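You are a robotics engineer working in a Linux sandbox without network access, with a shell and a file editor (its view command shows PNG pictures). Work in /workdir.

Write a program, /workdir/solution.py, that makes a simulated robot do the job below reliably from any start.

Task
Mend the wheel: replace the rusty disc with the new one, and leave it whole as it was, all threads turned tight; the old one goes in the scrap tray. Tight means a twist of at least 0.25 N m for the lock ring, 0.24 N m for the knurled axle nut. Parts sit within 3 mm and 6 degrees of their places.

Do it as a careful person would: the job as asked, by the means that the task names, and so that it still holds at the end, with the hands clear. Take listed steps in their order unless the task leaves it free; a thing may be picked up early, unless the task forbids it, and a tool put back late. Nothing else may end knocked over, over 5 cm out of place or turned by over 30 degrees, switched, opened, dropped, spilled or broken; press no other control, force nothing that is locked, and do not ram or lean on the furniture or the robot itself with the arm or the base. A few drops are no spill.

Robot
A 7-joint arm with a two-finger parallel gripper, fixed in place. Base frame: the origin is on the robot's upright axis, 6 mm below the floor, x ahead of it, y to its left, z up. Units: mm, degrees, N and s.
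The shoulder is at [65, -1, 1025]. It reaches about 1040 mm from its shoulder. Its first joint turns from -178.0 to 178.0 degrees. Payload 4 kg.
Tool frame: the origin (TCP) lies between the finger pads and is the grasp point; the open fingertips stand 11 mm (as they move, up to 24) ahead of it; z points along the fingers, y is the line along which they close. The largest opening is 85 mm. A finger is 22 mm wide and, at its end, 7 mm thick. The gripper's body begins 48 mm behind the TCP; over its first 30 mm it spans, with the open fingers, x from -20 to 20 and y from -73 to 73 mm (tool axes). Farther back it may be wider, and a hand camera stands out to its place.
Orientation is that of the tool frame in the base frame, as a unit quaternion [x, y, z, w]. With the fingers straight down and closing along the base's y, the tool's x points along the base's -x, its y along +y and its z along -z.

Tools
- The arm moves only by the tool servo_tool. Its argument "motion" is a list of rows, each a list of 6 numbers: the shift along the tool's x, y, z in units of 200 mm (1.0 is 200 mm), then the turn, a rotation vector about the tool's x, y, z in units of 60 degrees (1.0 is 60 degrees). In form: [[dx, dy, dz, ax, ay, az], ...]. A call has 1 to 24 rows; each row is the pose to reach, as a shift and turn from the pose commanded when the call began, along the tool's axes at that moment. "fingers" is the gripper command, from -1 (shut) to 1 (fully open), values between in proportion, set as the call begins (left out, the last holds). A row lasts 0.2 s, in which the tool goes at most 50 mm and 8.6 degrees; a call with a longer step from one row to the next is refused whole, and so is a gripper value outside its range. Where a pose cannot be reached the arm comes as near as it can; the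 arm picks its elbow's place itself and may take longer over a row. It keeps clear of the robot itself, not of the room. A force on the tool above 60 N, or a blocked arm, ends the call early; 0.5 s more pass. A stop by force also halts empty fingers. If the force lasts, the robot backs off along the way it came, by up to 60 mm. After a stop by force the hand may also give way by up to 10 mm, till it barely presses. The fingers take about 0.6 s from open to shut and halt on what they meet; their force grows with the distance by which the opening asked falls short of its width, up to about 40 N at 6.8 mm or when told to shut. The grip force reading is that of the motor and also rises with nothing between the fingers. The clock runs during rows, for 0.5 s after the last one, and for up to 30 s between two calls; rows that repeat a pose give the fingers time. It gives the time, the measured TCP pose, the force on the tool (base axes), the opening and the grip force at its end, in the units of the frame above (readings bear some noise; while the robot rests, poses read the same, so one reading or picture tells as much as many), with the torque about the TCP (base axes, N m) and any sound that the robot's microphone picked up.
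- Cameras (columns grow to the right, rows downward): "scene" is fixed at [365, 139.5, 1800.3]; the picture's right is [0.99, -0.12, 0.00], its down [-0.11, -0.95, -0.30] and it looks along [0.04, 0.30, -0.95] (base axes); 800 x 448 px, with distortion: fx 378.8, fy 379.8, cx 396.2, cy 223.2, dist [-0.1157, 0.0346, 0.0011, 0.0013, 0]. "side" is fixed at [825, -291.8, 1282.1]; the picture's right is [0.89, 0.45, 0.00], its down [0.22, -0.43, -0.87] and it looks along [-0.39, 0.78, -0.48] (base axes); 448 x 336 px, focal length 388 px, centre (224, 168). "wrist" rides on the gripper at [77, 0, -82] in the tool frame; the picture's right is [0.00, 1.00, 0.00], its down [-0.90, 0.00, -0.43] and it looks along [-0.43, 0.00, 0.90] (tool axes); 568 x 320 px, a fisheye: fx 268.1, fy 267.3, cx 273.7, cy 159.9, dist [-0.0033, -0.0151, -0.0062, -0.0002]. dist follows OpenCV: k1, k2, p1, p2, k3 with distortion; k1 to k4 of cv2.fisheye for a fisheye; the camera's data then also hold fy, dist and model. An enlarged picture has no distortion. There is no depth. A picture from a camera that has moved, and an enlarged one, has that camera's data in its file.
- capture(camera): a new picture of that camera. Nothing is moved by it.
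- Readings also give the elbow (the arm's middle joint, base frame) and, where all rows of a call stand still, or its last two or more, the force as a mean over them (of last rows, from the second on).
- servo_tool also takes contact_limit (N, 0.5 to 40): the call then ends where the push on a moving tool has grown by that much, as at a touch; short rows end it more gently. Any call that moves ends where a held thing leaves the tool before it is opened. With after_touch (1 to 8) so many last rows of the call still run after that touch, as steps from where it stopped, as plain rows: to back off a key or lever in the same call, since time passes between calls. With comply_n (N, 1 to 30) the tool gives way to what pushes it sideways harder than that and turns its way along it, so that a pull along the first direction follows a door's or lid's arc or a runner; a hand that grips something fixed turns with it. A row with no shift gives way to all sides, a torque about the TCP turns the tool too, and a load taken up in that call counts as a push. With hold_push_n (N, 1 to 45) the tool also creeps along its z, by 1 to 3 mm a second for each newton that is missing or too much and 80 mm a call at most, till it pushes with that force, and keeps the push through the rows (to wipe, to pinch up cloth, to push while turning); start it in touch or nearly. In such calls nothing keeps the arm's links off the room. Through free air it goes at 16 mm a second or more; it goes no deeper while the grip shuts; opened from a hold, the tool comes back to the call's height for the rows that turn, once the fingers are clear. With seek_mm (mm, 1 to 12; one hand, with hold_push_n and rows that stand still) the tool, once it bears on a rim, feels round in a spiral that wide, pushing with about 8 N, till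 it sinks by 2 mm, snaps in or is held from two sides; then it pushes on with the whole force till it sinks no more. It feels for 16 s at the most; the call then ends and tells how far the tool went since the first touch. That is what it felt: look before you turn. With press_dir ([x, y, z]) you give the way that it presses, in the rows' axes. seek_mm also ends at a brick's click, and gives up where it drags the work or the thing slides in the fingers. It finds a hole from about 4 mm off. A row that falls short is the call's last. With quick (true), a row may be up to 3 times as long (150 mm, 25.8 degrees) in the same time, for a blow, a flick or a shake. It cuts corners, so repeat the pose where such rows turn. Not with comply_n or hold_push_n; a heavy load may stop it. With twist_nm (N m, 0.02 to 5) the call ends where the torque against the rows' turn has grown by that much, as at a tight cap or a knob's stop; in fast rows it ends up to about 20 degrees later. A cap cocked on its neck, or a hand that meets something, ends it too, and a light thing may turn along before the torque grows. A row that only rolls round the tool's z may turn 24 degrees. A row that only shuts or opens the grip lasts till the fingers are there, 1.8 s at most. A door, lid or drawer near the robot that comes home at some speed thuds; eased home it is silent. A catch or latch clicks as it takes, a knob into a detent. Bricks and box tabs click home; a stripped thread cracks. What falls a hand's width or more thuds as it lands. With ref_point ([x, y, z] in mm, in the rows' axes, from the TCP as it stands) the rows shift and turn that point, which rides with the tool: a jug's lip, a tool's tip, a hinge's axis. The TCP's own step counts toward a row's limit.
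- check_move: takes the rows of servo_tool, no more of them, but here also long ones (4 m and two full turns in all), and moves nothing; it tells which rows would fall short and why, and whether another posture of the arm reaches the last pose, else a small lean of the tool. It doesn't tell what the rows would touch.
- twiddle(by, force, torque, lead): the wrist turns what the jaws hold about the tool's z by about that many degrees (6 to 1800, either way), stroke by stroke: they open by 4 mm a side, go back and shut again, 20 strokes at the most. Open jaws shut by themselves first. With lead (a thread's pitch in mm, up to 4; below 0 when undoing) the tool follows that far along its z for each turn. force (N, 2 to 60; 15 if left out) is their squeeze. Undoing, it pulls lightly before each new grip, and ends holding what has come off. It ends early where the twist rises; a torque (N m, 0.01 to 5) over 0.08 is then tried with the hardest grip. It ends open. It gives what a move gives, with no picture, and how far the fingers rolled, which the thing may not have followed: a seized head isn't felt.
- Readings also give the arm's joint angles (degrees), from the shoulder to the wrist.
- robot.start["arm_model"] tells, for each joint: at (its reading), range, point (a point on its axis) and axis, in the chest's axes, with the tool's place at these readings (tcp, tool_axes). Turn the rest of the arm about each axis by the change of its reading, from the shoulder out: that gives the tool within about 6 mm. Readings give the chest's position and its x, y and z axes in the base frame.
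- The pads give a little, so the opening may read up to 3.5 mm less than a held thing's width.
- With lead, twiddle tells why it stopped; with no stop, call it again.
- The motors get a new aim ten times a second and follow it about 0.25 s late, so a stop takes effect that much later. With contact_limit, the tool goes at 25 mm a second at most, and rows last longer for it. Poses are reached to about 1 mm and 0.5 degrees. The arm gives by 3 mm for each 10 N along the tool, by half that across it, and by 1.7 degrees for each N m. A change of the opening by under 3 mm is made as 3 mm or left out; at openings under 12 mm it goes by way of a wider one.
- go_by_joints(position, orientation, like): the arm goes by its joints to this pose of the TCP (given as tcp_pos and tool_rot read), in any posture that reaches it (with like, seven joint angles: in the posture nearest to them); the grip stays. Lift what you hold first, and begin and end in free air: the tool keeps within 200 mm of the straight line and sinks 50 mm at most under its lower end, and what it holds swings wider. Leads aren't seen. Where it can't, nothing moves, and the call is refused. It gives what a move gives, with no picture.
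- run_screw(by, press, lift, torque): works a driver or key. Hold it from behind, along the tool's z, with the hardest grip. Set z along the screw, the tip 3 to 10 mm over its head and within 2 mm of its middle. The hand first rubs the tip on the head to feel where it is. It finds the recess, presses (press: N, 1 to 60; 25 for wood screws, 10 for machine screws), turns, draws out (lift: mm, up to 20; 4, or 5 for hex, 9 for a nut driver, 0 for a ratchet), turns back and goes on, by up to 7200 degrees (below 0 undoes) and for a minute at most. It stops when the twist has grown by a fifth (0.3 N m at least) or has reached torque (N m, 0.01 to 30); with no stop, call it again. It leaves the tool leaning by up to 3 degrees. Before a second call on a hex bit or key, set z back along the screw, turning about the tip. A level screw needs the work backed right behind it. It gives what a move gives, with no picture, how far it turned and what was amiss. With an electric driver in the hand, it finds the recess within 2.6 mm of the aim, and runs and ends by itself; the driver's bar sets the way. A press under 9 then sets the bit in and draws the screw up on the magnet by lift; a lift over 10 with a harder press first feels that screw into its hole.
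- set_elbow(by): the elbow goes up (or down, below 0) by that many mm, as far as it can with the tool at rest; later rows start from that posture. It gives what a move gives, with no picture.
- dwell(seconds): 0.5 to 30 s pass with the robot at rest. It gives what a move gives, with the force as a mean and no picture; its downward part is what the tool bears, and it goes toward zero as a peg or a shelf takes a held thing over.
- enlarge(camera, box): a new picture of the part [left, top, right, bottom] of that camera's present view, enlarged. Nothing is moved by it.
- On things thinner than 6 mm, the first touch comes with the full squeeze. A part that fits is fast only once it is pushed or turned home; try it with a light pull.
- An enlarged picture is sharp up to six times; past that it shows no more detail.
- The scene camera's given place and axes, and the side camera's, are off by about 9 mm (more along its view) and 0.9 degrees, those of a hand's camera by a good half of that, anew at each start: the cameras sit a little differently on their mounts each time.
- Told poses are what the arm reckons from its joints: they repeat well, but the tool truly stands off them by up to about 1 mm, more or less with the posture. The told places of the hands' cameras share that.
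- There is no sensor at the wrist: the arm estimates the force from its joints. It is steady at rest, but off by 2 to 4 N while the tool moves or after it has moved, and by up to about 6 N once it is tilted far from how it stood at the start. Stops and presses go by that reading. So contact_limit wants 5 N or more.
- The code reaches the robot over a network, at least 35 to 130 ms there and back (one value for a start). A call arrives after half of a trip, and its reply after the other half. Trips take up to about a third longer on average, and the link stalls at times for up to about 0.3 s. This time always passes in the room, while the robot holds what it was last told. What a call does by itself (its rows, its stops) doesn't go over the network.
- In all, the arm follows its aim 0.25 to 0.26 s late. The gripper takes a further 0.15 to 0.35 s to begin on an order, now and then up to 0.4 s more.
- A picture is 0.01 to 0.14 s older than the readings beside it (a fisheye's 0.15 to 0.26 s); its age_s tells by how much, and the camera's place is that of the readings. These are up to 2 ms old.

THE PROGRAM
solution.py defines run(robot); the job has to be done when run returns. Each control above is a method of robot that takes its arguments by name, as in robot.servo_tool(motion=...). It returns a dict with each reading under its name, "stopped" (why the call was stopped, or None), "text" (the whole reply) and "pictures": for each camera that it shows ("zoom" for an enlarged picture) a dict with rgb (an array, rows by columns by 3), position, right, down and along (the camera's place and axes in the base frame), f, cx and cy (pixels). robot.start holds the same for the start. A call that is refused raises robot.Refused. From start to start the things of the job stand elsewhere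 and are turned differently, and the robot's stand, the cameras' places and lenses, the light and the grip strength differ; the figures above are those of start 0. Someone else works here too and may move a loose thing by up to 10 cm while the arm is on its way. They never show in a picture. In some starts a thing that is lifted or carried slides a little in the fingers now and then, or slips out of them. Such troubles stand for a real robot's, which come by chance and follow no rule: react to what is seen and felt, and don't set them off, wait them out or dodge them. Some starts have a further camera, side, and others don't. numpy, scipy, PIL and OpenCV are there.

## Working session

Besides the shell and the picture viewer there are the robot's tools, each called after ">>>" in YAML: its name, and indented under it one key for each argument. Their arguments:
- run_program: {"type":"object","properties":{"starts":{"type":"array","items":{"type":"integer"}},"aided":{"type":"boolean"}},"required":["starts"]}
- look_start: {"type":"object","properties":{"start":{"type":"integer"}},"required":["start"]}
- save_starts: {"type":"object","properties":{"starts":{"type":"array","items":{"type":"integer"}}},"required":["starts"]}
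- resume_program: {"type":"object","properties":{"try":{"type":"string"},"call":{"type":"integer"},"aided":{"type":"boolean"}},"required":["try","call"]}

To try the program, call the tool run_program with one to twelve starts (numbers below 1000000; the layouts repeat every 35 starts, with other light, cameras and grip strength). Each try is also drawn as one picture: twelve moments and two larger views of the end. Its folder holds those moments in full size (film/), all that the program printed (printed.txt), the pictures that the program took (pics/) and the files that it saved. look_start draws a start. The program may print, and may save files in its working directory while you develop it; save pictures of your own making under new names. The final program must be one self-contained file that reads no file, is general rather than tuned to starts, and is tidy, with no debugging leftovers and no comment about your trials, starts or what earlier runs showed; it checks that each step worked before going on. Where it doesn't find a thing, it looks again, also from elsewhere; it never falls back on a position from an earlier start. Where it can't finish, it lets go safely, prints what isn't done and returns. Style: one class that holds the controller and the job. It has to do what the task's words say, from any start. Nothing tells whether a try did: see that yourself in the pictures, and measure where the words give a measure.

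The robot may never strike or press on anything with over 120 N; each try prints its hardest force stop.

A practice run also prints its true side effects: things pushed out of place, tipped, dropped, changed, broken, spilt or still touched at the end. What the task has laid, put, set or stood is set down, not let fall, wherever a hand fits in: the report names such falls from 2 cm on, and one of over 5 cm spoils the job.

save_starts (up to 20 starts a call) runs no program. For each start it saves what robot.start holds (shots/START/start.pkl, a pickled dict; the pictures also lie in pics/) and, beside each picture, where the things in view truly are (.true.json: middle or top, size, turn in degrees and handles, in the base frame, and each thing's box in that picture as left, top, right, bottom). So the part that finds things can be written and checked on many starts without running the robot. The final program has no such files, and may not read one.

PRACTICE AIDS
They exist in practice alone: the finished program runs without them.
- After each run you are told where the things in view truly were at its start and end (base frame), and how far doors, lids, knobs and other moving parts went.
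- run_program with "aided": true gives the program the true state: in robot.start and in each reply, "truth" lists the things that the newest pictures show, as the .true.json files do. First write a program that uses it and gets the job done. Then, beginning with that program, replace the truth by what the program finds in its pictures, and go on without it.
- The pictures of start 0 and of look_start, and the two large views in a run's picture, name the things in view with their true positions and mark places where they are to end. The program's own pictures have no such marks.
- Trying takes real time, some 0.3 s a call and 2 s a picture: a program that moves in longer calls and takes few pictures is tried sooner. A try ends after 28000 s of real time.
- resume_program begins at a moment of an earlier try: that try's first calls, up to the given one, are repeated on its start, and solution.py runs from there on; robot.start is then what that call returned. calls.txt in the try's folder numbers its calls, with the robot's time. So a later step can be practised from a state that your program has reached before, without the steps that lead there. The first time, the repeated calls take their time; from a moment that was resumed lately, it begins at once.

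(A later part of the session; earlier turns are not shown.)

View /workdir/pics/a.png

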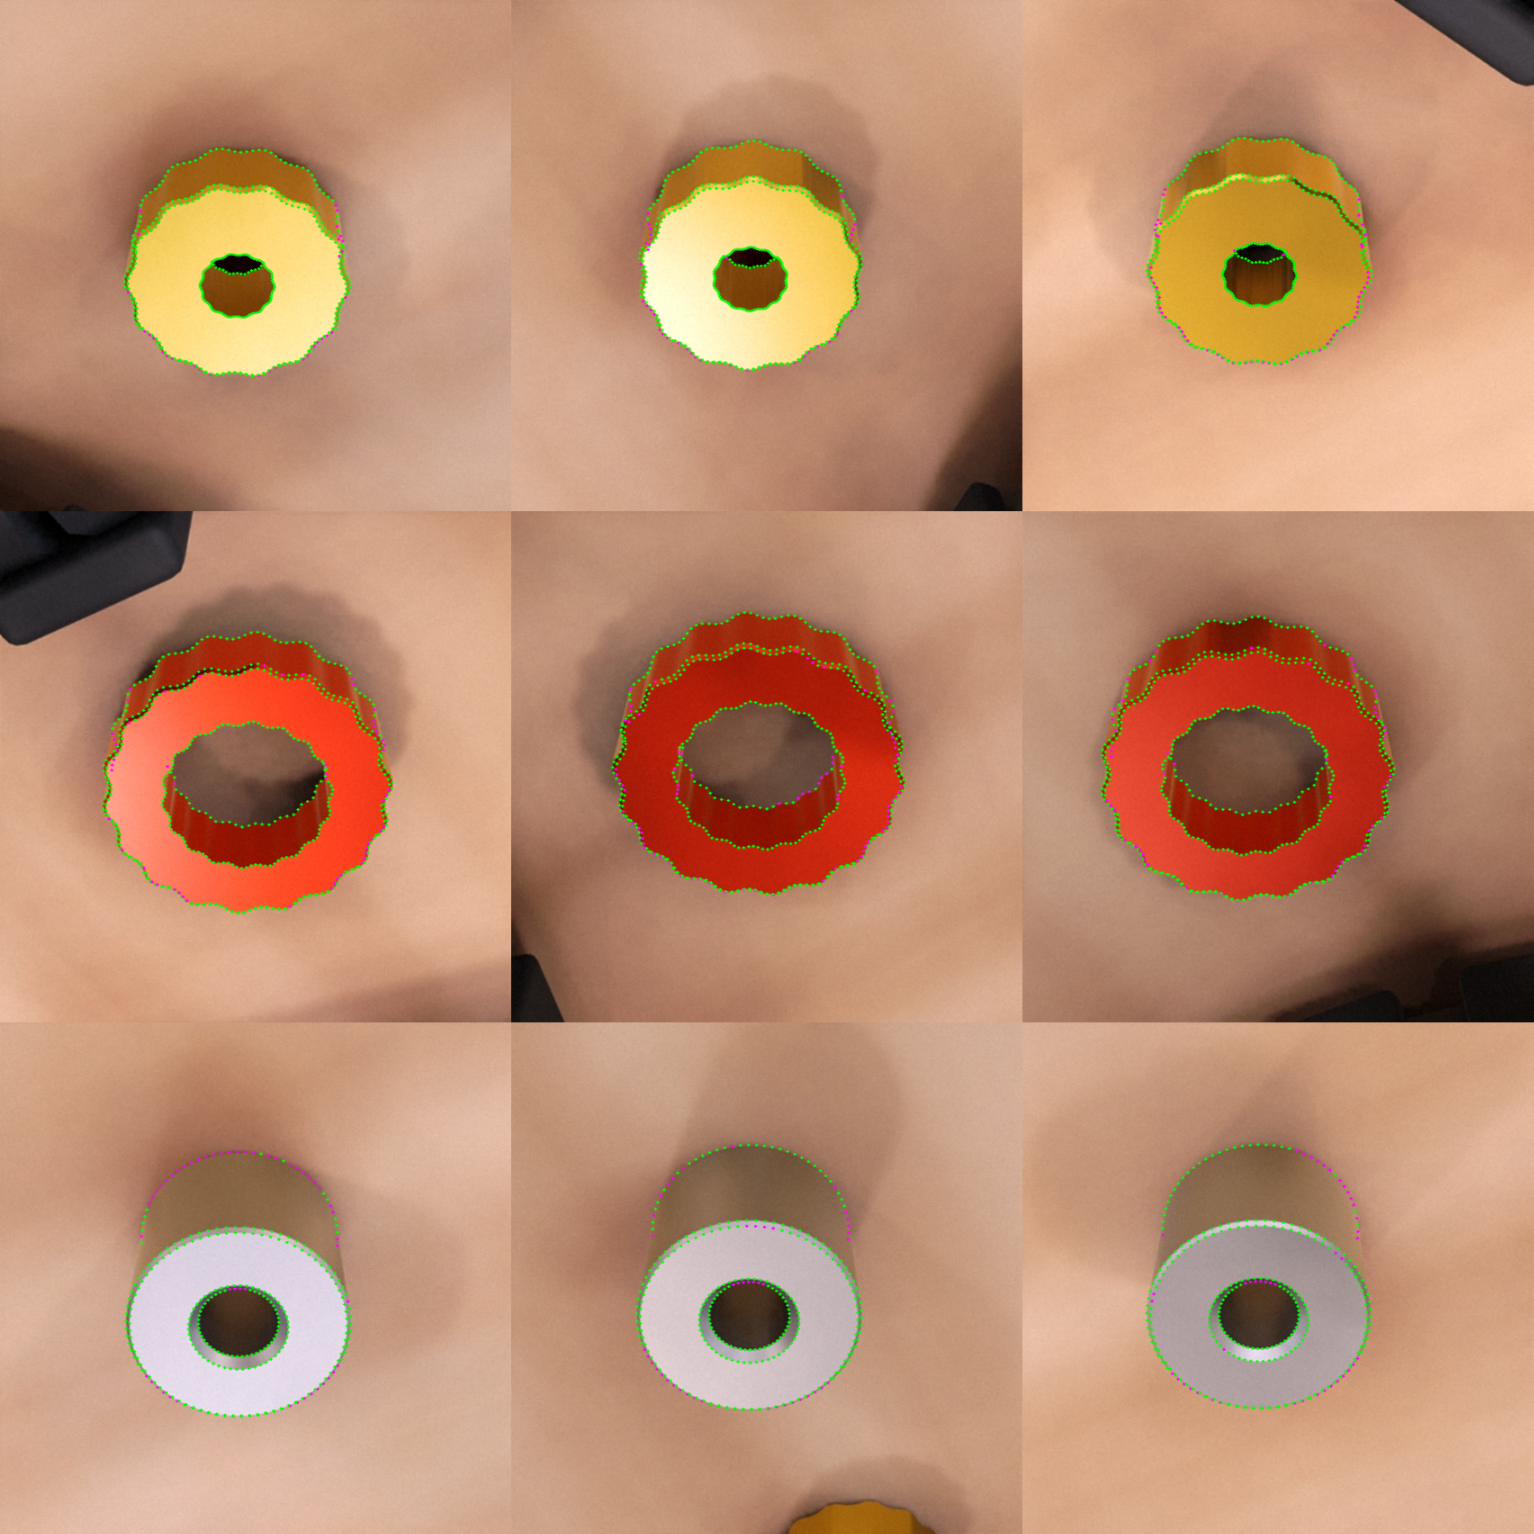

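```bash
cd /workdir && ls && cat lib.py lib2.py && cat fit0.py && cat mont.py && cat t1.py | head -60
```

```text
body.py
fit0.py
lib.py
lib2.py
mont.py
ov.py
ov.txt
pics
runs
shots
solution.py
start0
t1.py
t2.py
t3.py
t4.py
x_cal.npy
x_stack.npy
import numpy as np, cv2, pickle
from scipy.spatial.transform import Rotation as Rot
def down(yaw):
    # yaw: heading of the tool's x (camera side)
    a=np.radians(yaw)
    x=np.array([np.cos(a),np.sin(a),0]); z=np.array([0,0,-1.]); y=np.cross(z,x)
    return np.column_stack([x,y,z])
def ahead(w): return 11+57.15*(np.sqrt(1-(w/114.3-0.094)**2)-0.759)
def fing(w): return float(np.clip(w/42.5-1,-1,1))
class B:
    def __init__(s,robot):
        s.r=robot; s.last=robot.start if 'tcp_pos' in robot.start else robot.dwell(seconds=0.5); s.sync(); s.n=0; s.cams={c:robot.capture(camera=c)['pictures'][c] for c in ('side','wrist')}
    def note(s,r,tag='',full=False):
        s.last=r; s.sync()
        tilt=np.degrees(s.R[:2,2])
        print(tag,'t',r['time'],'p',r['tcp_pos'],'yaw %.1f tilt %.1f %.1f'%(s.yaw,*tilt),'j7',r['joint angles'][6],'F',r['wrist_force'],'T',r['wrist_torque'],'g',r['grip_width'],r['grip_force'],'stop',r['stopped'])
        std=('time','tcp_pos','tool_rot','wrist_force','wrist_torque','grip_width','grip_force','joint angles','elbow','chest','joints allow')
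        for l in r['text'].split('\n'):
            if not l.startswith(std): print('      |',l)
        return r
    def sync(s):
        s.p=np.array(s.last['tcp_pos'],float); s.R=Rot.from_quat(s.last['tool_rot']).as_matrix(); s.yaw=np.degrees(np.arctan2(s.R[1,0],s.R[0,0]))
    def move(s,p,R=None,step=45,tag='move',hold=0,**kw):
        R=s.R if R is None else R
        p=np.array(p,float)
        for it in range(6):
            d=s.R.T@(p-s.p); w=Rot.from_matrix(s.R.T@R).as_rotvec(degrees=True)
            n=max(1,int(np.ceil(max(np.linalg.norm(d)/step,np.linalg.norm(w)/8))))
            m=min(n,24-hold)
            rows=[list(d*k/n/200)+list(w*k/n/60) for k in range(1,m+1)]
            rows+= [rows[-1]]*hold
            r=s.note(s.r.servo_tool(motion=rows,**kw),tag)
            if r['stopped'] or m==n: return r
    def grip(s,w,n=4): return s.note(s.r.servo_tool(motion=[[0]*6]*n,fingers=fing(w)),'grip%g'%w)
    def save(s,name,pic):
        cv2.imwrite(name+'.png',pic['rgb'][:,:,::-1]); pickle.dump((pic,{k:v for k,v in s.last.items() if k not in('pictures','scene','wrist','side','zoom')}),open(name+'.pkl','wb'))
    def zoom(s,cam,P,h,name):
        pic=dict(s.cams[cam])
        if cam=='wrist':
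            pic['position']=s.p+s.R@[77,0,-82]; pic['right']=s.R@[0,1,0]; pic['down']=s.R@[-.903,0,-.43]; pic['along']=s.R@[-.43,0,.903]
        u,v=project(pic,P)[0]; H,Wd=pic['rgb'].shape[:2]
        r=s.r.enlarge(camera=cam,box=[int(max(0,u-h)),int(max(0,v-h)),int(min(Wd,u+h)),int(min(H,v+h))])
        s.save(name,r['pictures']['zoom']); return r
    def tr(s,names,cam='scene'):
        t=truth(s.r.capture(camera=cam))
        for n in names: print('   TRUE',n,{k:v for k,v in t.get(n,{}).items() if k in('centre','yaw','tilt','foot_top_z')})
        return t
def project(pic,P):
    P=np.atleast_2d(P)-pic['position']
    x,y,z=P@pic['right'],P@pic['down'],P@pic['along']
    m=pic.get('model')
    if m=='fisheye':
        r=np.hypot(x,y)+1e-9; th=np.arctan2(r,z); k=pic['dist']
        td=th*(1+k[0]*th**2+k[1]*th**4+k[2]*th**6+k[3]*th**8); u,v=td*x/r,td*y/r
    else:
        u,v=x/z,y/z
        if m=='radial':
            k1,k2,p1,p2,k3=pic['dist']; r2=u*u+v*v; g=1+k1*r2+k2*r2**2+k3*r2**3
            u,v=u*g+2*p1*u*v+p2*(r2+2*u*u),v*g+p1*(r2+2*v*v)+2*p2*u*v
    return np.column_stack([pic['cx']+pic['f']*u,pic['cy']+pic.get('fy',pic['f'])*v])
def truth(r):
    t={}
    for th in r['truth']: t.setdefault(th['name'],th)
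    return t
NUT,SP,RING,OLD,NEW,WH='knurled axle nut','axle spacer','lock ring','rusty disc','new disc','rear scooter wheel'
def roll(b,deg,dz=0,step=23.5,tag='roll',**kw):
    n=int(np.ceil(abs(deg)/step))
    rows=[[0,0,dz*k/n/200,0,0,deg*k/n/60] for k in range(1,n+1)]
    return b.note(b.r.servo_tool(motion=rows,**kw),tag)
def frame(yaw,lean=0.):
    return (Rot.from_euler('z',yaw,degrees=True)*Rot.from_euler('x',180,degrees=True)*Rot.from_euler('y',lean,degrees=True)).as_matrix()
def wrap(a,period=360.): return (a+period/2)%period-period/2
class M(B):
    def __init__(s,robot):
        B.__init__(s,robot)
        s.cp=s.p.copy(); s.cR=s.R.copy()
        g=s.head(s.p)+s.last['joint angles'][6]; s.cy=g+wrap(s.yaw-g); s.cl=np.degrees(np.arcsin(s.R[2,0]))
    def head(s,p): return np.degrees(np.arctan2(p[1],p[0]-60))
    def send(s,poses,tag,**kw):
        rows=[]
        for p,y,l in poses:
            w=Rot.from_matrix(s.cR.T@frame(y,l)).as_rotvec(degrees=True)
            if abs(y-s.cy)>170:
                n=np.linalg.norm(w); u=w/n
                if u[2]*(s.cy-y)<0: w=w-360*u
            rows.append([*(s.cR.T@(np.array(p)-s.cp)/200),*(w/60)])
        r=s.note(s.r.servo_tool(motion=[[float(v) for v in x] for x in rows],**kw),tag)
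        p,y,l=poses[-1]
        if r['stopped'] and "row's line" in r['stopped']:
            d=np.array(p)-s.cp; t=(s.p-s.cp)@d/(d@d); s.cp=s.cp+t*d; s.cy+=t*(y-s.cy); s.cl+=t*(l-s.cl); s.cR=frame(s.cy,s.cl)
        elif r['stopped'] or 'out of reach' in r['text']:
            s.cp=s.p.copy(); s.cR=s.R.copy(); g=s.head(s.p)+s.last['joint angles'][6]; s.cy=g+wrap(s.yaw-g)
        else: s.cp,s.cy,s.cl,s.cR=np.array(p,float),y,l,frame(y,l)
        return r
    def go(s,p=None,yaw=None,lean=None,step=45,turn=8,tag='go',hold=0,**kw):
        p=s.cp if p is None else np.array(p,float); yaw=s.cy if yaw is None else yaw; lean=s.cl if lean is None else lean
        while True:
            n=max(1,int(np.ceil(max(np.linalg.norm(p-s.cp)/step,np.hypot(yaw-s.cy,lean-s.cl)/turn))))
            m=min(n,24)
            r=s.send([(s.cp+(p-s.cp)*k/n,s.cy+(yaw-s.cy)*k/n,s.cl+(lean-s.cl)*k/n) for k in range(1,m+1)],tag,**kw)
            if m==n or r['stopped'] or 'out of reach' in r['text']: return r
    def roll(s,deg,dz=0,**kw): return s.go(s.cp-[0,0,dz],s.cy-deg,turn=23,tag='roll',**kw)
import numpy as np, cv2, pickle
from scipy.spatial.transform import Rotation as Rot
def rv(w): return cv2.Rodrigues(np.radians(np.asarray(w,float)))[0]
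def load(n):
    pic,r=pickle.load(open(n+'.pkl','rb'))
    v=dict(pic); v['R']=np.column_stack([pic['right'],pic['down'],pic['along']]); v['t']=np.array(pic['position'])
    v['img']=cv2.GaussianBlur(np.sqrt(pic['rgb'].astype(np.float32)+8)*20,(0,0),0.8)
    v['tool']=(Rot.from_quat(r['tool_rot']).as_matrix(),np.array(r['tcp_pos'])); v['w']=r['grip_width']; v['name']=n
    return v
def cam(v,c): return v['R']@rv(c[3:]), v['t']+v['R']@c[:3]
def proj(v,c,P):
    R,t=cam(v,c); Q=(P-t)@R
    return Q[:,:2]/Q[:,2:]*v['f']+[v['cx'],v['cy']]
def circle(r,z,n,at=(0,0),fl=0,amp=0):
    a=np.arange(n)*2*np.pi/n; f=lambda a:np.column_stack([at[0]+r*(1+amp*np.cos(fl*a))*np.cos(a),at[1]+r*(1+amp*np.cos(fl*a))*np.sin(a),np.full(n,z)])
    return f(a),f(a+.01)-f(a-.01)
def hexa(af,z,n=8):
    P=[];T=[]
    for k in range(6):
        u=np.array([np.cos(k*np.pi/3),np.sin(k*np.pi/3),0]); t=np.array([-u[1],u[0],0])
        for s in np.linspace(-.22,.22,n): P.append(u*af/2+t*s*af+[0,0,z]); T.append(t)
    return np.array(P),np.array(T)
def hidden(P,eye,solids,m=.35):
    D=eye-P; out=np.zeros(len(P),bool)
    a=(D[:,:2]**2).sum(1)+1e-9; b=(D[:,:2]*P[:,:2]).sum(1); c=(P[:,:2]**2).sum(1)
    for ri,ro,lo,hi in solids:
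        ta,tb=(lo+m-P[:,2])/D[:,2],(hi-m-P[:,2])/D[:,2]
        t0,t1=np.maximum(np.minimum(ta,tb),0),np.minimum(np.maximum(ta,tb),1)
        f=lambda t:a*t*t+2*b*t+c
        out|=(t1>t0)&(f(np.clip(-b/a,t0,t1))<(ro-m)**2)&(np.maximum(f(t0),f(t1))>(ri+m)**2)
    return out
def ahead(w): return 11+57.15*(np.sqrt(1-(w/114.3-0.094)**2)-0.759)
def behind_fingers(v,P,eye):
    R,p=v['tool']; Q=(P-p)@R; D=(eye-p)@R-Q; h=v['w']/2; tip=ahead(v['w']); out=np.zeros(len(P),bool)
    boxes=[((-22,-45,-110),(22,45,-46))]
    for s in (1,-1):
        for x,y0,y1,z0,z1 in ((12,h-1,h+9,tip-39,tip+1),(9,h+5,h+17,tip-45,tip),(21,h,h+40,tip-90,tip-37)):
            boxes.append(((-x,min(s*y0,s*y1),z0),(x,max(s*y0,s*y1),z1)))
    for lo,hi in boxes:
        ta,tb=(lo-Q)/D,(hi-Q)/D
        out|=np.minimum(np.maximum(ta,tb).min(1),1)>np.maximum(np.minimum(ta,tb).max(1),0)
    return out
def peaks(v,uv,n,L):
    s=np.arange(-L-1,L+2,1.,dtype=np.float32); t=np.column_stack([-n[:,1],n[:,0]]); acc=0
    for k in (-1.,0,1.):
        g=((uv+k*t)[:,None,:]+s[None,:,None]*n[:,None,:]).astype(np.float32)
        acc=acc+cv2.remap(v['img'],g[...,0],g[...,1],cv2.INTER_LINEAR,borderMode=cv2.BORDER_REPLICATE)
    g=np.linalg.norm(acc[:,2:]-acc[:,:-2],axis=2)/6
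    l,m,r=g[:,:-2],g[:,1:-1],g[:,2:]
    pos=s[2:-2]+.5*(l-r)/np.minimum(l-2*m+r,-1e-6)
    return pos,np.where((m>=l)&(m>r)&(m>2.0),m,0)
def fit(obs,x0,sig,stages=(3,2,1,.6,.4,.3),verbose=False):
    # obs: list of (view, fn) ; fn(x)-> (cam corr, R,t, P,T, solids)
    x=np.array(x0,float); x0=x.copy(); sig=np.array(sig,float)
    for Lmm in stages:
        M=[]
        for v,fn in obs:
            c,R,t,P,T,sol=fn(x); Rc,tc=cam(v,c); Pw=P@R.T+t
            uv=proj(v,c,Pw); d=proj(v,c,Pw+.05*(T/np.linalg.norm(T,axis=1)[:,None])@R.T)-uv
            n=np.column_stack([d[:,1],-d[:,0]])/np.linalg.norm(d,axis=1)[:,None]
            H,W=v['img'].shape[:2]
            ok=~hidden(P,(tc-t)@R,sol)&~behind_fingers(v,Pw,tc)&(uv>3).all(1)&(uv<[W-4,H-4]).all(1)
            ppm=v['f']/np.linalg.norm(tc-Pw.mean(0)); L=max(3,int(Lmm*ppm)+2)
            pos,g=peaks(v,uv,n,L)
            sc=np.minimum(g,25)**.7*np.exp(-.5*(pos/(.6*L))**2)*(g>0); k=sc.argmax(1); i=np.arange(len(k))
            good=ok&(sc[i,k]>0)
            M.append((good,uv+n*pos[i,k][:,None],n,np.minimum(g[i,k],12)/12,L,ok,uv))
        def res(x):
            out=[]
            for (v,fn),(good,q,n,w,L,ok,_) in zip(obs,M):
                c,R,t,P,T,sol=fn(x); out.append(((proj(v,c,P[good]@R.T+t)-q[good])*n[good]).sum(1))
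            return np.concatenate(out)
        w0=np.concatenate([m[3][m[0]] for m in M]); sc=np.concatenate([np.full(m[0].sum(),max(.5,m[4]/6)) for m in M])
        r=res(x); J=np.column_stack([(res(x+np.eye(len(x))[j]*.01)-r)/.01 for j in range(len(x))]); dx=np.zeros(len(x))
        for it in range(8):
            e=r+J@dx; w=w0/(1+(e/(sc*(3 if it<2 else 1)))**2)
            A=J.T@(J*w[:,None])+np.diag(1/sig**2); dx=dx-np.linalg.solve(A,J.T@(w*e)+(x+dx-x0)/sig**2)
        x=x+dx
    e=res(x)
    if verbose: print('n',len(e),'of',sum(m[5].sum() for m in M),'med',np.median(np.abs(e)).round(3),'in1',(np.abs(e)<1).mean().round(2))
    return x,M,np.sqrt(np.diag(np.linalg.inv(A)))
def draw(obs,x,M,name='pics/a.png',cols=3):
    ims=[]
    for (v,fn),m in zip(obs,M):
        c,R,t,P,T,sol=fn(x); uv=proj(v,c,P@R.T+t); im=v['rgb'][:,:,::-1].copy()
        e=np.abs(((uv-m[1])*m[2]).sum(1))
        for q,ok,g,ee in zip(uv,m[5],m[0],e):
            if ok: cv2.circle(im,tuple((q*16).astype(int)),16,(0,255,0) if g and ee<1 else (255,0,255),-1,cv2.LINE_AA,4)
        ims.append(cv2.resize(im,(568,568)))
    while len(ims)%cols: ims.append(ims[0]*0)
    cv2.imwrite(name,np.vstack([np.hstack(ims[i:i+cols]) for i in range(0,len(ims),cols)]))
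def cat(*cs): return np.vstack([c[0] for c in cs]),np.vstack([c[1] for c in cs])
def pol(r,a): return r*np.cos(np.radians(a)),r*np.sin(np.radians(a))
import sys,cv2,numpy as np
# mont.py size cols files...
S=int(sys.argv[1]); C=int(sys.argv[2]); a=[]
for n in sys.argv[3:]:
    im=cv2.imread(n if n.endswith('.png') else n+'.png')
    k=S/max(im.shape[:2]); im=cv2.resize(im,None,fx=k,fy=k,interpolation=cv2.INTER_AREA)
    cv2.putText(im,n.split('/')[-1][:24],(4,14),0,.5,(0,255,255),1); a.append(im)
H=max(i.shape[0] for i in a); Wd=max(i.shape[1] for i in a)
a=[cv2.copyMakeBorder(i,0,H-i.shape[0],0,Wd-i.shape[1],0) for i in a]
while len(a)%C: a.append(a[0]*0)
cv2.imwrite('/workdir/pics/a.png',np.vstack([np.hstack(a[i:i+C]) for i in range(0,len(a),C)]))
from lib import *
def load(n): return pickle.load(open(n+'.pkl','rb'))
def ortho(pic,c,z,half,res):
    g=np.arange(-half,half,res); X,Y=np.meshgrid(c[0]+g,c[1]+g[::-1])
    uv=project(pic,np.column_stack([X.ravel(),Y.ravel(),np.full(X.size,z)])).astype(np.float32).reshape(*X.shape,2)
    return cv2.remap(pic['rgb'],uv[...,0],uv[...,1],cv2.INTER_LINEAR)
if __name__=='__main__':
    a=[ortho(load('runs/009_start0/w_n0')[0],[121,719],748.5,80,.25),ortho(load('runs/012_start0/stack3')[0],[436,535],815.5,80,.25)]
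    b=[cv2.resize(load(n)[0]['rgb'],(640,640)) for n in ('runs/012_start0/stack0','runs/013_start0/hubw1')]
    cv2.imwrite('pics/a.png',np.vstack([np.hstack(a),np.hstack(b)])[:,:,::-1])
```

```bash
cd /workdir && cat body.py && cat shots/0/pics/000_scene.true.json && cat shots/0/pics/000_wrist.json && ls runs runs/013_start0 runs/012_start0
```

```text
def run(robot):
    b=M(robot)
    W=np.array([436.6,534.7]); z0=746; N=np.array([261,804.])
    at=lambda z,xy=W:[xy[0],xy[1],z0+z]
    h=b.head(W)
    def views(name,P,zc,zs,hh,yaws=(110,0,-110),full=False):
        h=b.head(P); k=0
        for y in yaws:
            for z,off in zs:
                R=frame(h+y)
                b.go(np.array(at(z,P))+R@[off[0],off[1],0],h+y,0,hold=1)
                b.zoom('wrist',at(zc,P),hh,f'{name}{k}'); k+=1
        if full: b.save(name+'_full',robot.capture(camera='wrist')['pictures']['wrist'])
    if robot.start.get('time',300)<1:
        b.go(at(240),h+110)
        views('stack',W,80,[(215,(-30,0)),(175,(-10,25))],110,full=True)
        b.go(at(190),h,fingers=-1)
        b.go(at(172),h)
        b.go(at(160),h,step=2,contact_limit=6)
        b.go(at(172),h)
        b.go(at(160),h,step=1,contact_limit=8)
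        b.go(at(190),h)
        b.go(at(190,[240,600]),h)
        b.go(at(32,[240,600]),h)
        b.go(at(15,[240,600]),h,step=1.5,contact_limit=8)
        b.go(at(100,[240,600]),h)
    else:
        b.go(fingers=1)
        views('hub',W,80,[(175,(0,0))],60)
        views('hubw',W,60,[(230,(-40,0))],150,full=True)
        for n,P,zc in (('nut',[239,600],8),('sp',[200,660],14),('ring',[538,360],8)):
            b.go(at(200,P),b.head(P))
            views(n,P,zc,[(60,(0,0))],60,(60,-30,-120) if n=='ring' else (120,30,-60))
            b.go(at(200,P),b.head(P))
        views('tray',[640,230],5,[(200,(-50,0))],150,(0,60),full=True)
{"time_s": 0.0, "things": [{"name": "rear scooter wheel", "centre": [436.0, 535.0, 818.0], "size": [312.0, 312.0, 143.0], "yaw": -58.0, "tilt": 0, "foot_top_z": [746.0, 889.0], "box": [351, 148, 462, 255]}, {"name": "new disc", "centre": [261.0, 804.0, 752.0], "size": [135.0, 135.0, 12.0], "yaw": 123.0, "tilt": 0, "foot_top_z": [746.0, 758.0], "box": [321, 112, 364, 150]}, {"name": "axle spacer", "centre": [436.0, 535.0, 851.0], "size": [29.0, 29.0, 24.0], "yaw": -58.0, "tilt": 0, "foot_top_z": [839.0, 863.0], "box": [402, 190, 412, 196]}, {"name": "lock ring", "centre": [436.0, 535.0, 832.0], "size": [41.0, 41.0, 12.0], "yaw": 171.0, "tilt": 0, "foot_top_z": [826.0, 838.0], "box": [399, 187, 415, 200]}, {"name": "knurled axle nut", "centre": [436.0, 535.0, 870.0], "size": [31.0, 31.0, 13.0], "yaw": 46.0, "tilt": 0, "foot_top_z": [864.0, 877.0], "box": [402, 180, 413, 193]}, {"name": "rusty disc", "centre": [436.0, 535.0, 819.0], "size": [135.0, 135.0, 12.0], "yaw": -58.0, "tilt": 0, "foot_top_z": [813.0, 825.0], "box": [382, 172, 432, 219]}, {"name": "scrap tray", "top": [640.0, 230.0, 750.0], "size": [180.0, 180.0], "yaw": -67.0}]}{"position":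 [14.9, 365.6, 1177.6], "right": [-0.0025, 1.0, 0.0007], "down": [0.9025, 0.002, 0.4308], "along": [0.4308, 0.0017, -0.9025], "f": 268.1, "cx": 273.7, "cy": 159.9, "fy": 267.3, "dist": [-0.0033, -0.0151, -0.0062, -0.0002], "model": "fisheye", "age_s": 0.183}runs:
003_start0
004_start0
005_start0
006_start0
007_start0
008_start0
009_start0
010_start0
011_start0
012_start0
013_start0

runs/012_start0:
calls.txt
film
film.png
pics
printed.txt
solution.py
stack0.pkl
stack0.png
stack1.pkl
stack1.png
stack2.pkl
stack2.png
stack3.pkl
stack3.png
stack4.pkl
stack4.png
stack5.pkl
stack5.png
stack_full.pkl
stack_full.png

runs/013_start0:
calls.txt
film
film.png
hub0.pkl
hub0.png
hub1.pkl
hub1.png
hub2.pkl
hub2.png
hubw0.pkl
hubw0.png
hubw1.pkl
hubw1.png
hubw2.pkl
hubw2.png
hubw_full.pkl
hubw_full.png
nut0.pkl
nut0.png
nut1.pkl
nut1.png
nut2.pkl
nut2.png
pics
printed.txt
ring0.pkl
ring0.png
ring1.pkl
ring1.png
ring2.pkl
ring2.png
solution.py
sp0.pkl
sp0.png
sp1.pkl
sp1.png
sp2.pkl
sp2.png
tray0.pkl
tray0.png
tray1.pkl
tray1.png
tray_full.pkl
tray_full.png
```

View /workdir/start0/pics/000_scene.png

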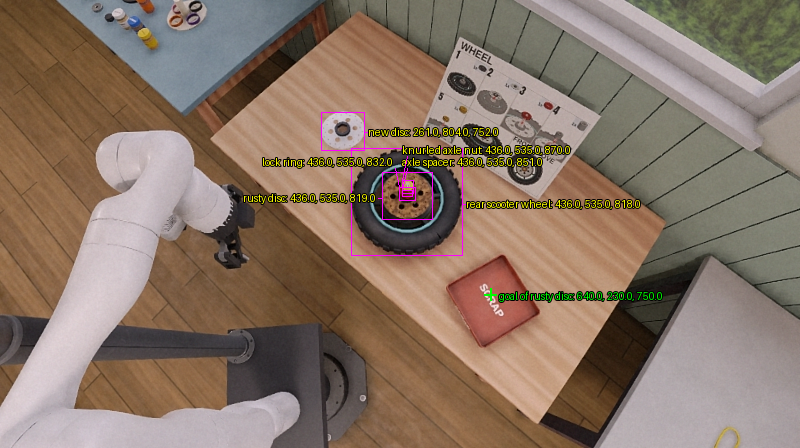

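View /workdir/pics/ov0.png

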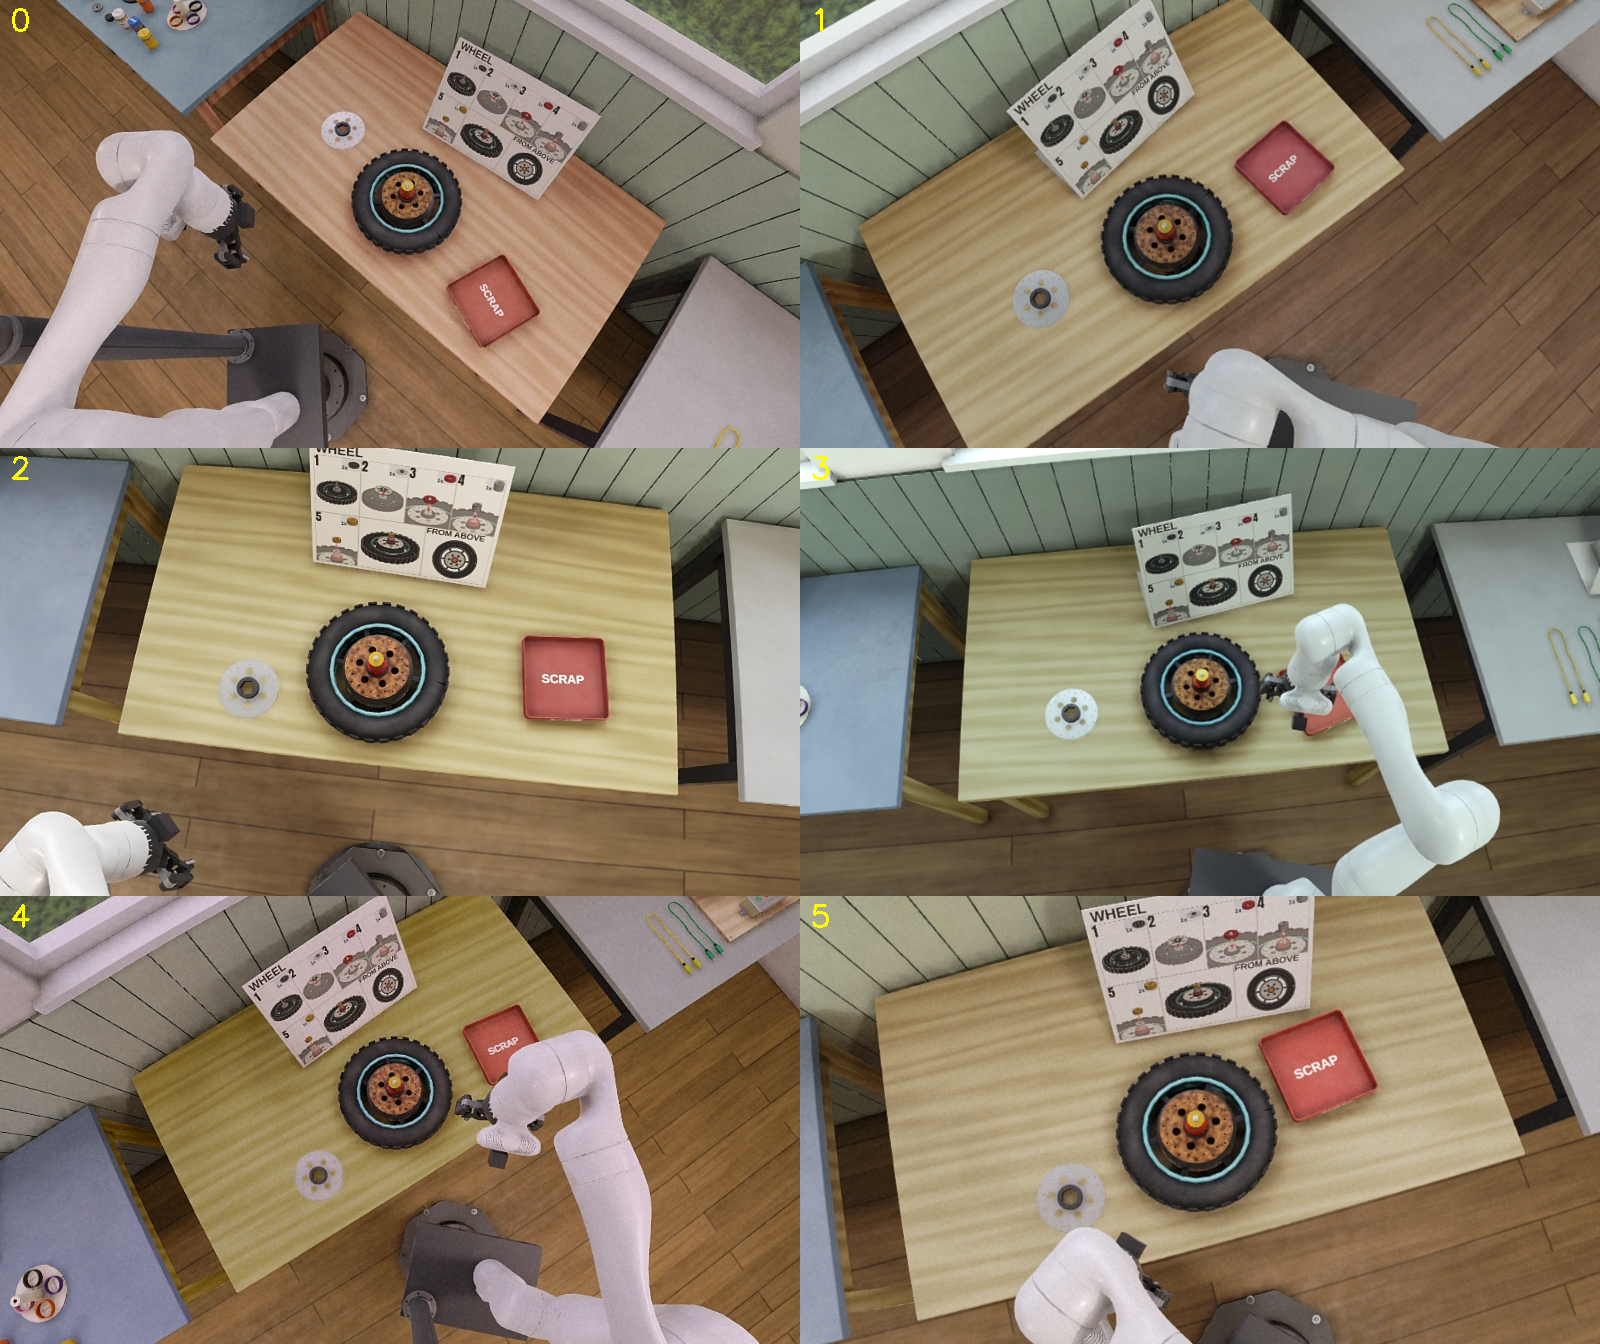

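```bash
cd /workdir && cat ov.py; cat ov.txt | head -50; python3 mont.py 400 4 runs/012_start0/stack{0,1,2,3} runs/013_start0/{hub0,hub1,hubw0,hubw_full,nut0,sp0,ring0,tray0} runs/005_start0/w3 runs/006_start0/{w_sp1,w_r1} runs/009_start0/w_n1
```

```text
import pickle,json,numpy as np,cv2
ims=[]
for i in range(40):
    s=pickle.load(open(f'shots/{i}/start.pkl','rb'))
    t=json.load(open(f'shots/{i}/pics/000_scene.true.json'))['things']
    print(i,list(s['pictures']),s['tcp_pos'],s['tool_rot'],s['joint angles'],s['pictures']['scene']['position'],s['chest position'])
    for th in t:
        print('    ',th['name'],th.get('centre',th.get('top')),th['size'],th['yaw'],th.get('tilt'),th.get('foot_top_z'))
    im=s['pictures']['scene']['rgb'][:,:,::-1].copy()
    cv2.putText(im,str(i),(10,30),0,1,(0,255,255),2)
    ims.append(im)
for k in range(0,36,6):
    cv2.imwrite(f'pics/ov{k//6}.png',np.vstack([np.hstack(ims[k+2*j:k+2*j+2]) for j in range(3)]))
0 ['scene', 'wrist', 'side'] [91.5, 365.5, 1096.8] [-0.001, 1.0, 0.001, 0.001] [83.5, 7.4, -1.6, 89.1, 0.3, 83.4, 94.9] [ 365.   139.5 1800.3] [0.0, 0.0, 1024.8]
     rear scooter wheel [436.0, 535.0, 818.0] [312.0, 312.0, 143.0] -58.0 0 [746.0, 889.0]
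     new disc [261.0, 804.0, 752.0] [135.0, 135.0, 12.0] 123.0 0 [746.0, 758.0]
     axle spacer [436.0, 535.0, 851.0] [29.0, 29.0, 24.0] -58.0 0 [839.0, 863.0]
     lock ring [436.0, 535.0, 832.0] [41.0, 41.0, 12.0] 171.0 0 [826.0, 838.0]
     knurled axle nut [436.0, 535.0, 870.0] [31.0, 31.0, 13.0] 46.0 0 [864.0, 877.0]
     rusty disc [436.0, 535.0, 819.0] [135.0, 135.0, 12.0] -58.0 0 [813.0, 825.0]
     scrap tray [640.0, 230.0, 750.0] [180.0, 180.0] -67.0 None None
1 ['scene', 'wrist', 'side'] [98.7, 362.7, 1120.7] [-0.001, 1.0, -0.001, 0.0] [83.8, 7.0, 0.1, 85.3, 0.0, 87.9, 96.4] [ 146.6  405.6 1826.5] [-0.0, -0.1, 1025.0]
     rear scooter wheel [392.0, 536.0, 818.0] [312.0, 312.0, 143.0] -29.0 0 [746.0, 889.0]
     new disc [175.0, 795.0, 753.0] [135.0, 135.0, 12.0] -161.0 0 [747.0, 759.0]
     axle spacer [392.0, 536.0, 851.0] [29.0, 29.0, 24.0] -29.0 0 [839.0, 863.0]
     lock ring [392.0, 536.0, 832.0] [41.0, 41.0, 12.0] -176.0 0 [826.0, 838.0]
     knurled axle nut [392.0, 536.0, 870.0] [31.0, 31.0, 13.0] -29.0 0 [863.0, 876.0]
     rusty disc [392.0, 536.0, 819.0] [135.0, 135.0, 12.0] -29.0 0 [813.0, 825.0]
     scrap tray [654.0, 295.0, 750.0] [180.0, 180.0] -33.0 None None
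2 ['scene', 'wrist', 'side'] [2.8, 426.2, 1042.0] [0.0, 1.0, 0.0, 0.0] [92.3, 17.6, -7.1, 86.4, 2.2, 76.2, 80.4] [ 315.7  244.6 1864.9] [0.1, -0.1, 1024.7]
     rear scooter wheel [468.0, 485.0, 804.0] [312.0, 312.0, 143.0] -54.0 0 [733.0, 876.0]
     new disc [220.0, 653.0, 739.0] [135.0, 135.0, 12.0] -10.0 0 [733.0, 745.0]
     axle spacer [468.0, 485.0, 838.0] [29.0, 29.0, 24.0] -54.0 0 [826.0, 850.0]
     lock ring [468.0, 485.0, 818.0] [41.0, 41.0, 12.0] -54.0 0 [812.0, 824.0]
     knurled axle nut [468.0, 485.0, 857.0] [31.0, 31.0, 13.0] 71.0 0 [850.0, 863.0]
     rusty disc [468.0, 485.0, 806.0] [135.0, 135.0, 12.0] -54.0 0 [800.0, 812.0]
     scrap tray [781.0, 201.0, 737.0] [180.0, 180.0] -42.0 None None
3 ['scene', 'wrist', 'side'] [454.8, 65.7, 1072.4] [0.0, 1.0, -0.001, 0.0] [-35.7, 25.0, -68.0, 85.9, 23.2, 84.7, 147.4] [  60.3  221.8 2115.6] [-0.0, -0.1, 1024.7]
     rear scooter wheel [557.0, 264.0, 818.0] [312.0, 312.0, 143.0] -67.0 0 [746.0, 889.0]
     new disc [444.0, 592.0, 752.0] [135.0, 135.0, 12.0] 63.0 0 [746.0, 758.0]
     axle spacer [557.0, 264.0, 851.0] [29.0, 29.0, 24.0] -67.0 0 [839.0, 863.0]
     lock ring [557.0, 264.0, 831.0] [41.0, 41.0, 12.0] -67.0 0 [825.0, 837.0]
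     knurled axle nut [557.0, 264.0, 870.0] [31.0, 31.0, 13.0] -67.0 0 [863.0, 876.0]
     rusty disc [557.0, 264.0, 819.0] [135.0, 135.0, 12.0] -67.0 0 [813.0, 825.0]
     scrap tray [607.0, -57.0, 750.0] [180.0, 180.0] -58.0 None None
     scrap tray [607.0, -57.0, 760.0] [190.0, 190.0, 28.0] -58.0 0 [746.0, 774.0]
4 ['scene', 'wrist', 'side'] [400.0, 146.0, 1111.6] [0.0, 1.0, 0.0, 0.0] [-8.4, 10.6, -38.6, 85.1, 6.7, 86.6, 149.8] [ 252.4  287.9 1808. ] [-0.1, 0.0, 1024.8]
     rear scooter wheel [495.0, 353.0, 814.0] [312.0, 312.0, 143.0] -35.0 0 [742.0, 885.0]
     new disc [227.0, 513.0, 749.0] [135.0, 135.0, 12.0] -126.0 0 [743.0, 755.0]
     axle spacer [495.0, 353.0, 847.0] [29.0, 29.0, 24.0] -35.0 0 [835.0, 859.0]
     lock ring [495.0, 353.0, 828.0] [41.0, 41.0, 12.0] 47.0 0 [822.0, 834.0]
     knurled axle nut [495.0, 353.0, 869.0] [31.0, 31.0, 13.0] -79.0 0 [862.0, 875.0]
     rusty disc [495.0, 353.0, 815.0] [135.0, 135.0, 12.0] -35.0 0 [809.0, 821.0]
     scrap tray [705.0, 72.0, 746.0] [180.0, 180.0] -54.0 None None
5 ['scene', 'wrist', 'side'] [143.1, 433.2, 1042.9] [0.0, 1.0, 0.001, 0.0] [78.2, 18.7, -1.1, 84.4, 0.3, 76.9, 100.8] [ 234.5  353.6 1819. ] [-0.0, -0.0, 1024.6]
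     rear scooter wheel [418.0, 476.0, 815.0] [312.0, 312.0, 143.0] -46.0 0 [744.0, 887.0]
     new disc [182.0, 632.0, 750.0] [135.0, 135.0, 12.0] -126.0 0 [744.0, 756.0]
     axle spacer [418.0, 476.0, 849.0] [29.0, 29.0, 24.0] -46.0 0 [837.0, 861.0]
     lock ring [418.0, 476.0, 829.0] [41.0, 41.0, 12.0] -46.0 0 [823.0, 835.0]
     knurled axle nut [418.0, 476.0, 869.0] [31.0, 31.0, 13.0] -3.0 0 [862.0, 875.0]
     rusty disc [418.0, 476.0, 817.0] [135.0, 135.0, 12.0] -46.0 0 [811.0, 823.0]
     scrap tray [663.0, 327.0, 748.0] [180.0, 180.0] -39.0 None None
6 ['scene', 'wrist', 'side'] [325.1, -300.2, 1084.5] [-0.001, 1.0, 0.0, 0.0] [-48.0, 12.2, 0.9, 85.5, -0.1, 82.4, -131.0] [   5.3  -48.1 2153.9] [-0.0, 0.1, 1024.6]
```

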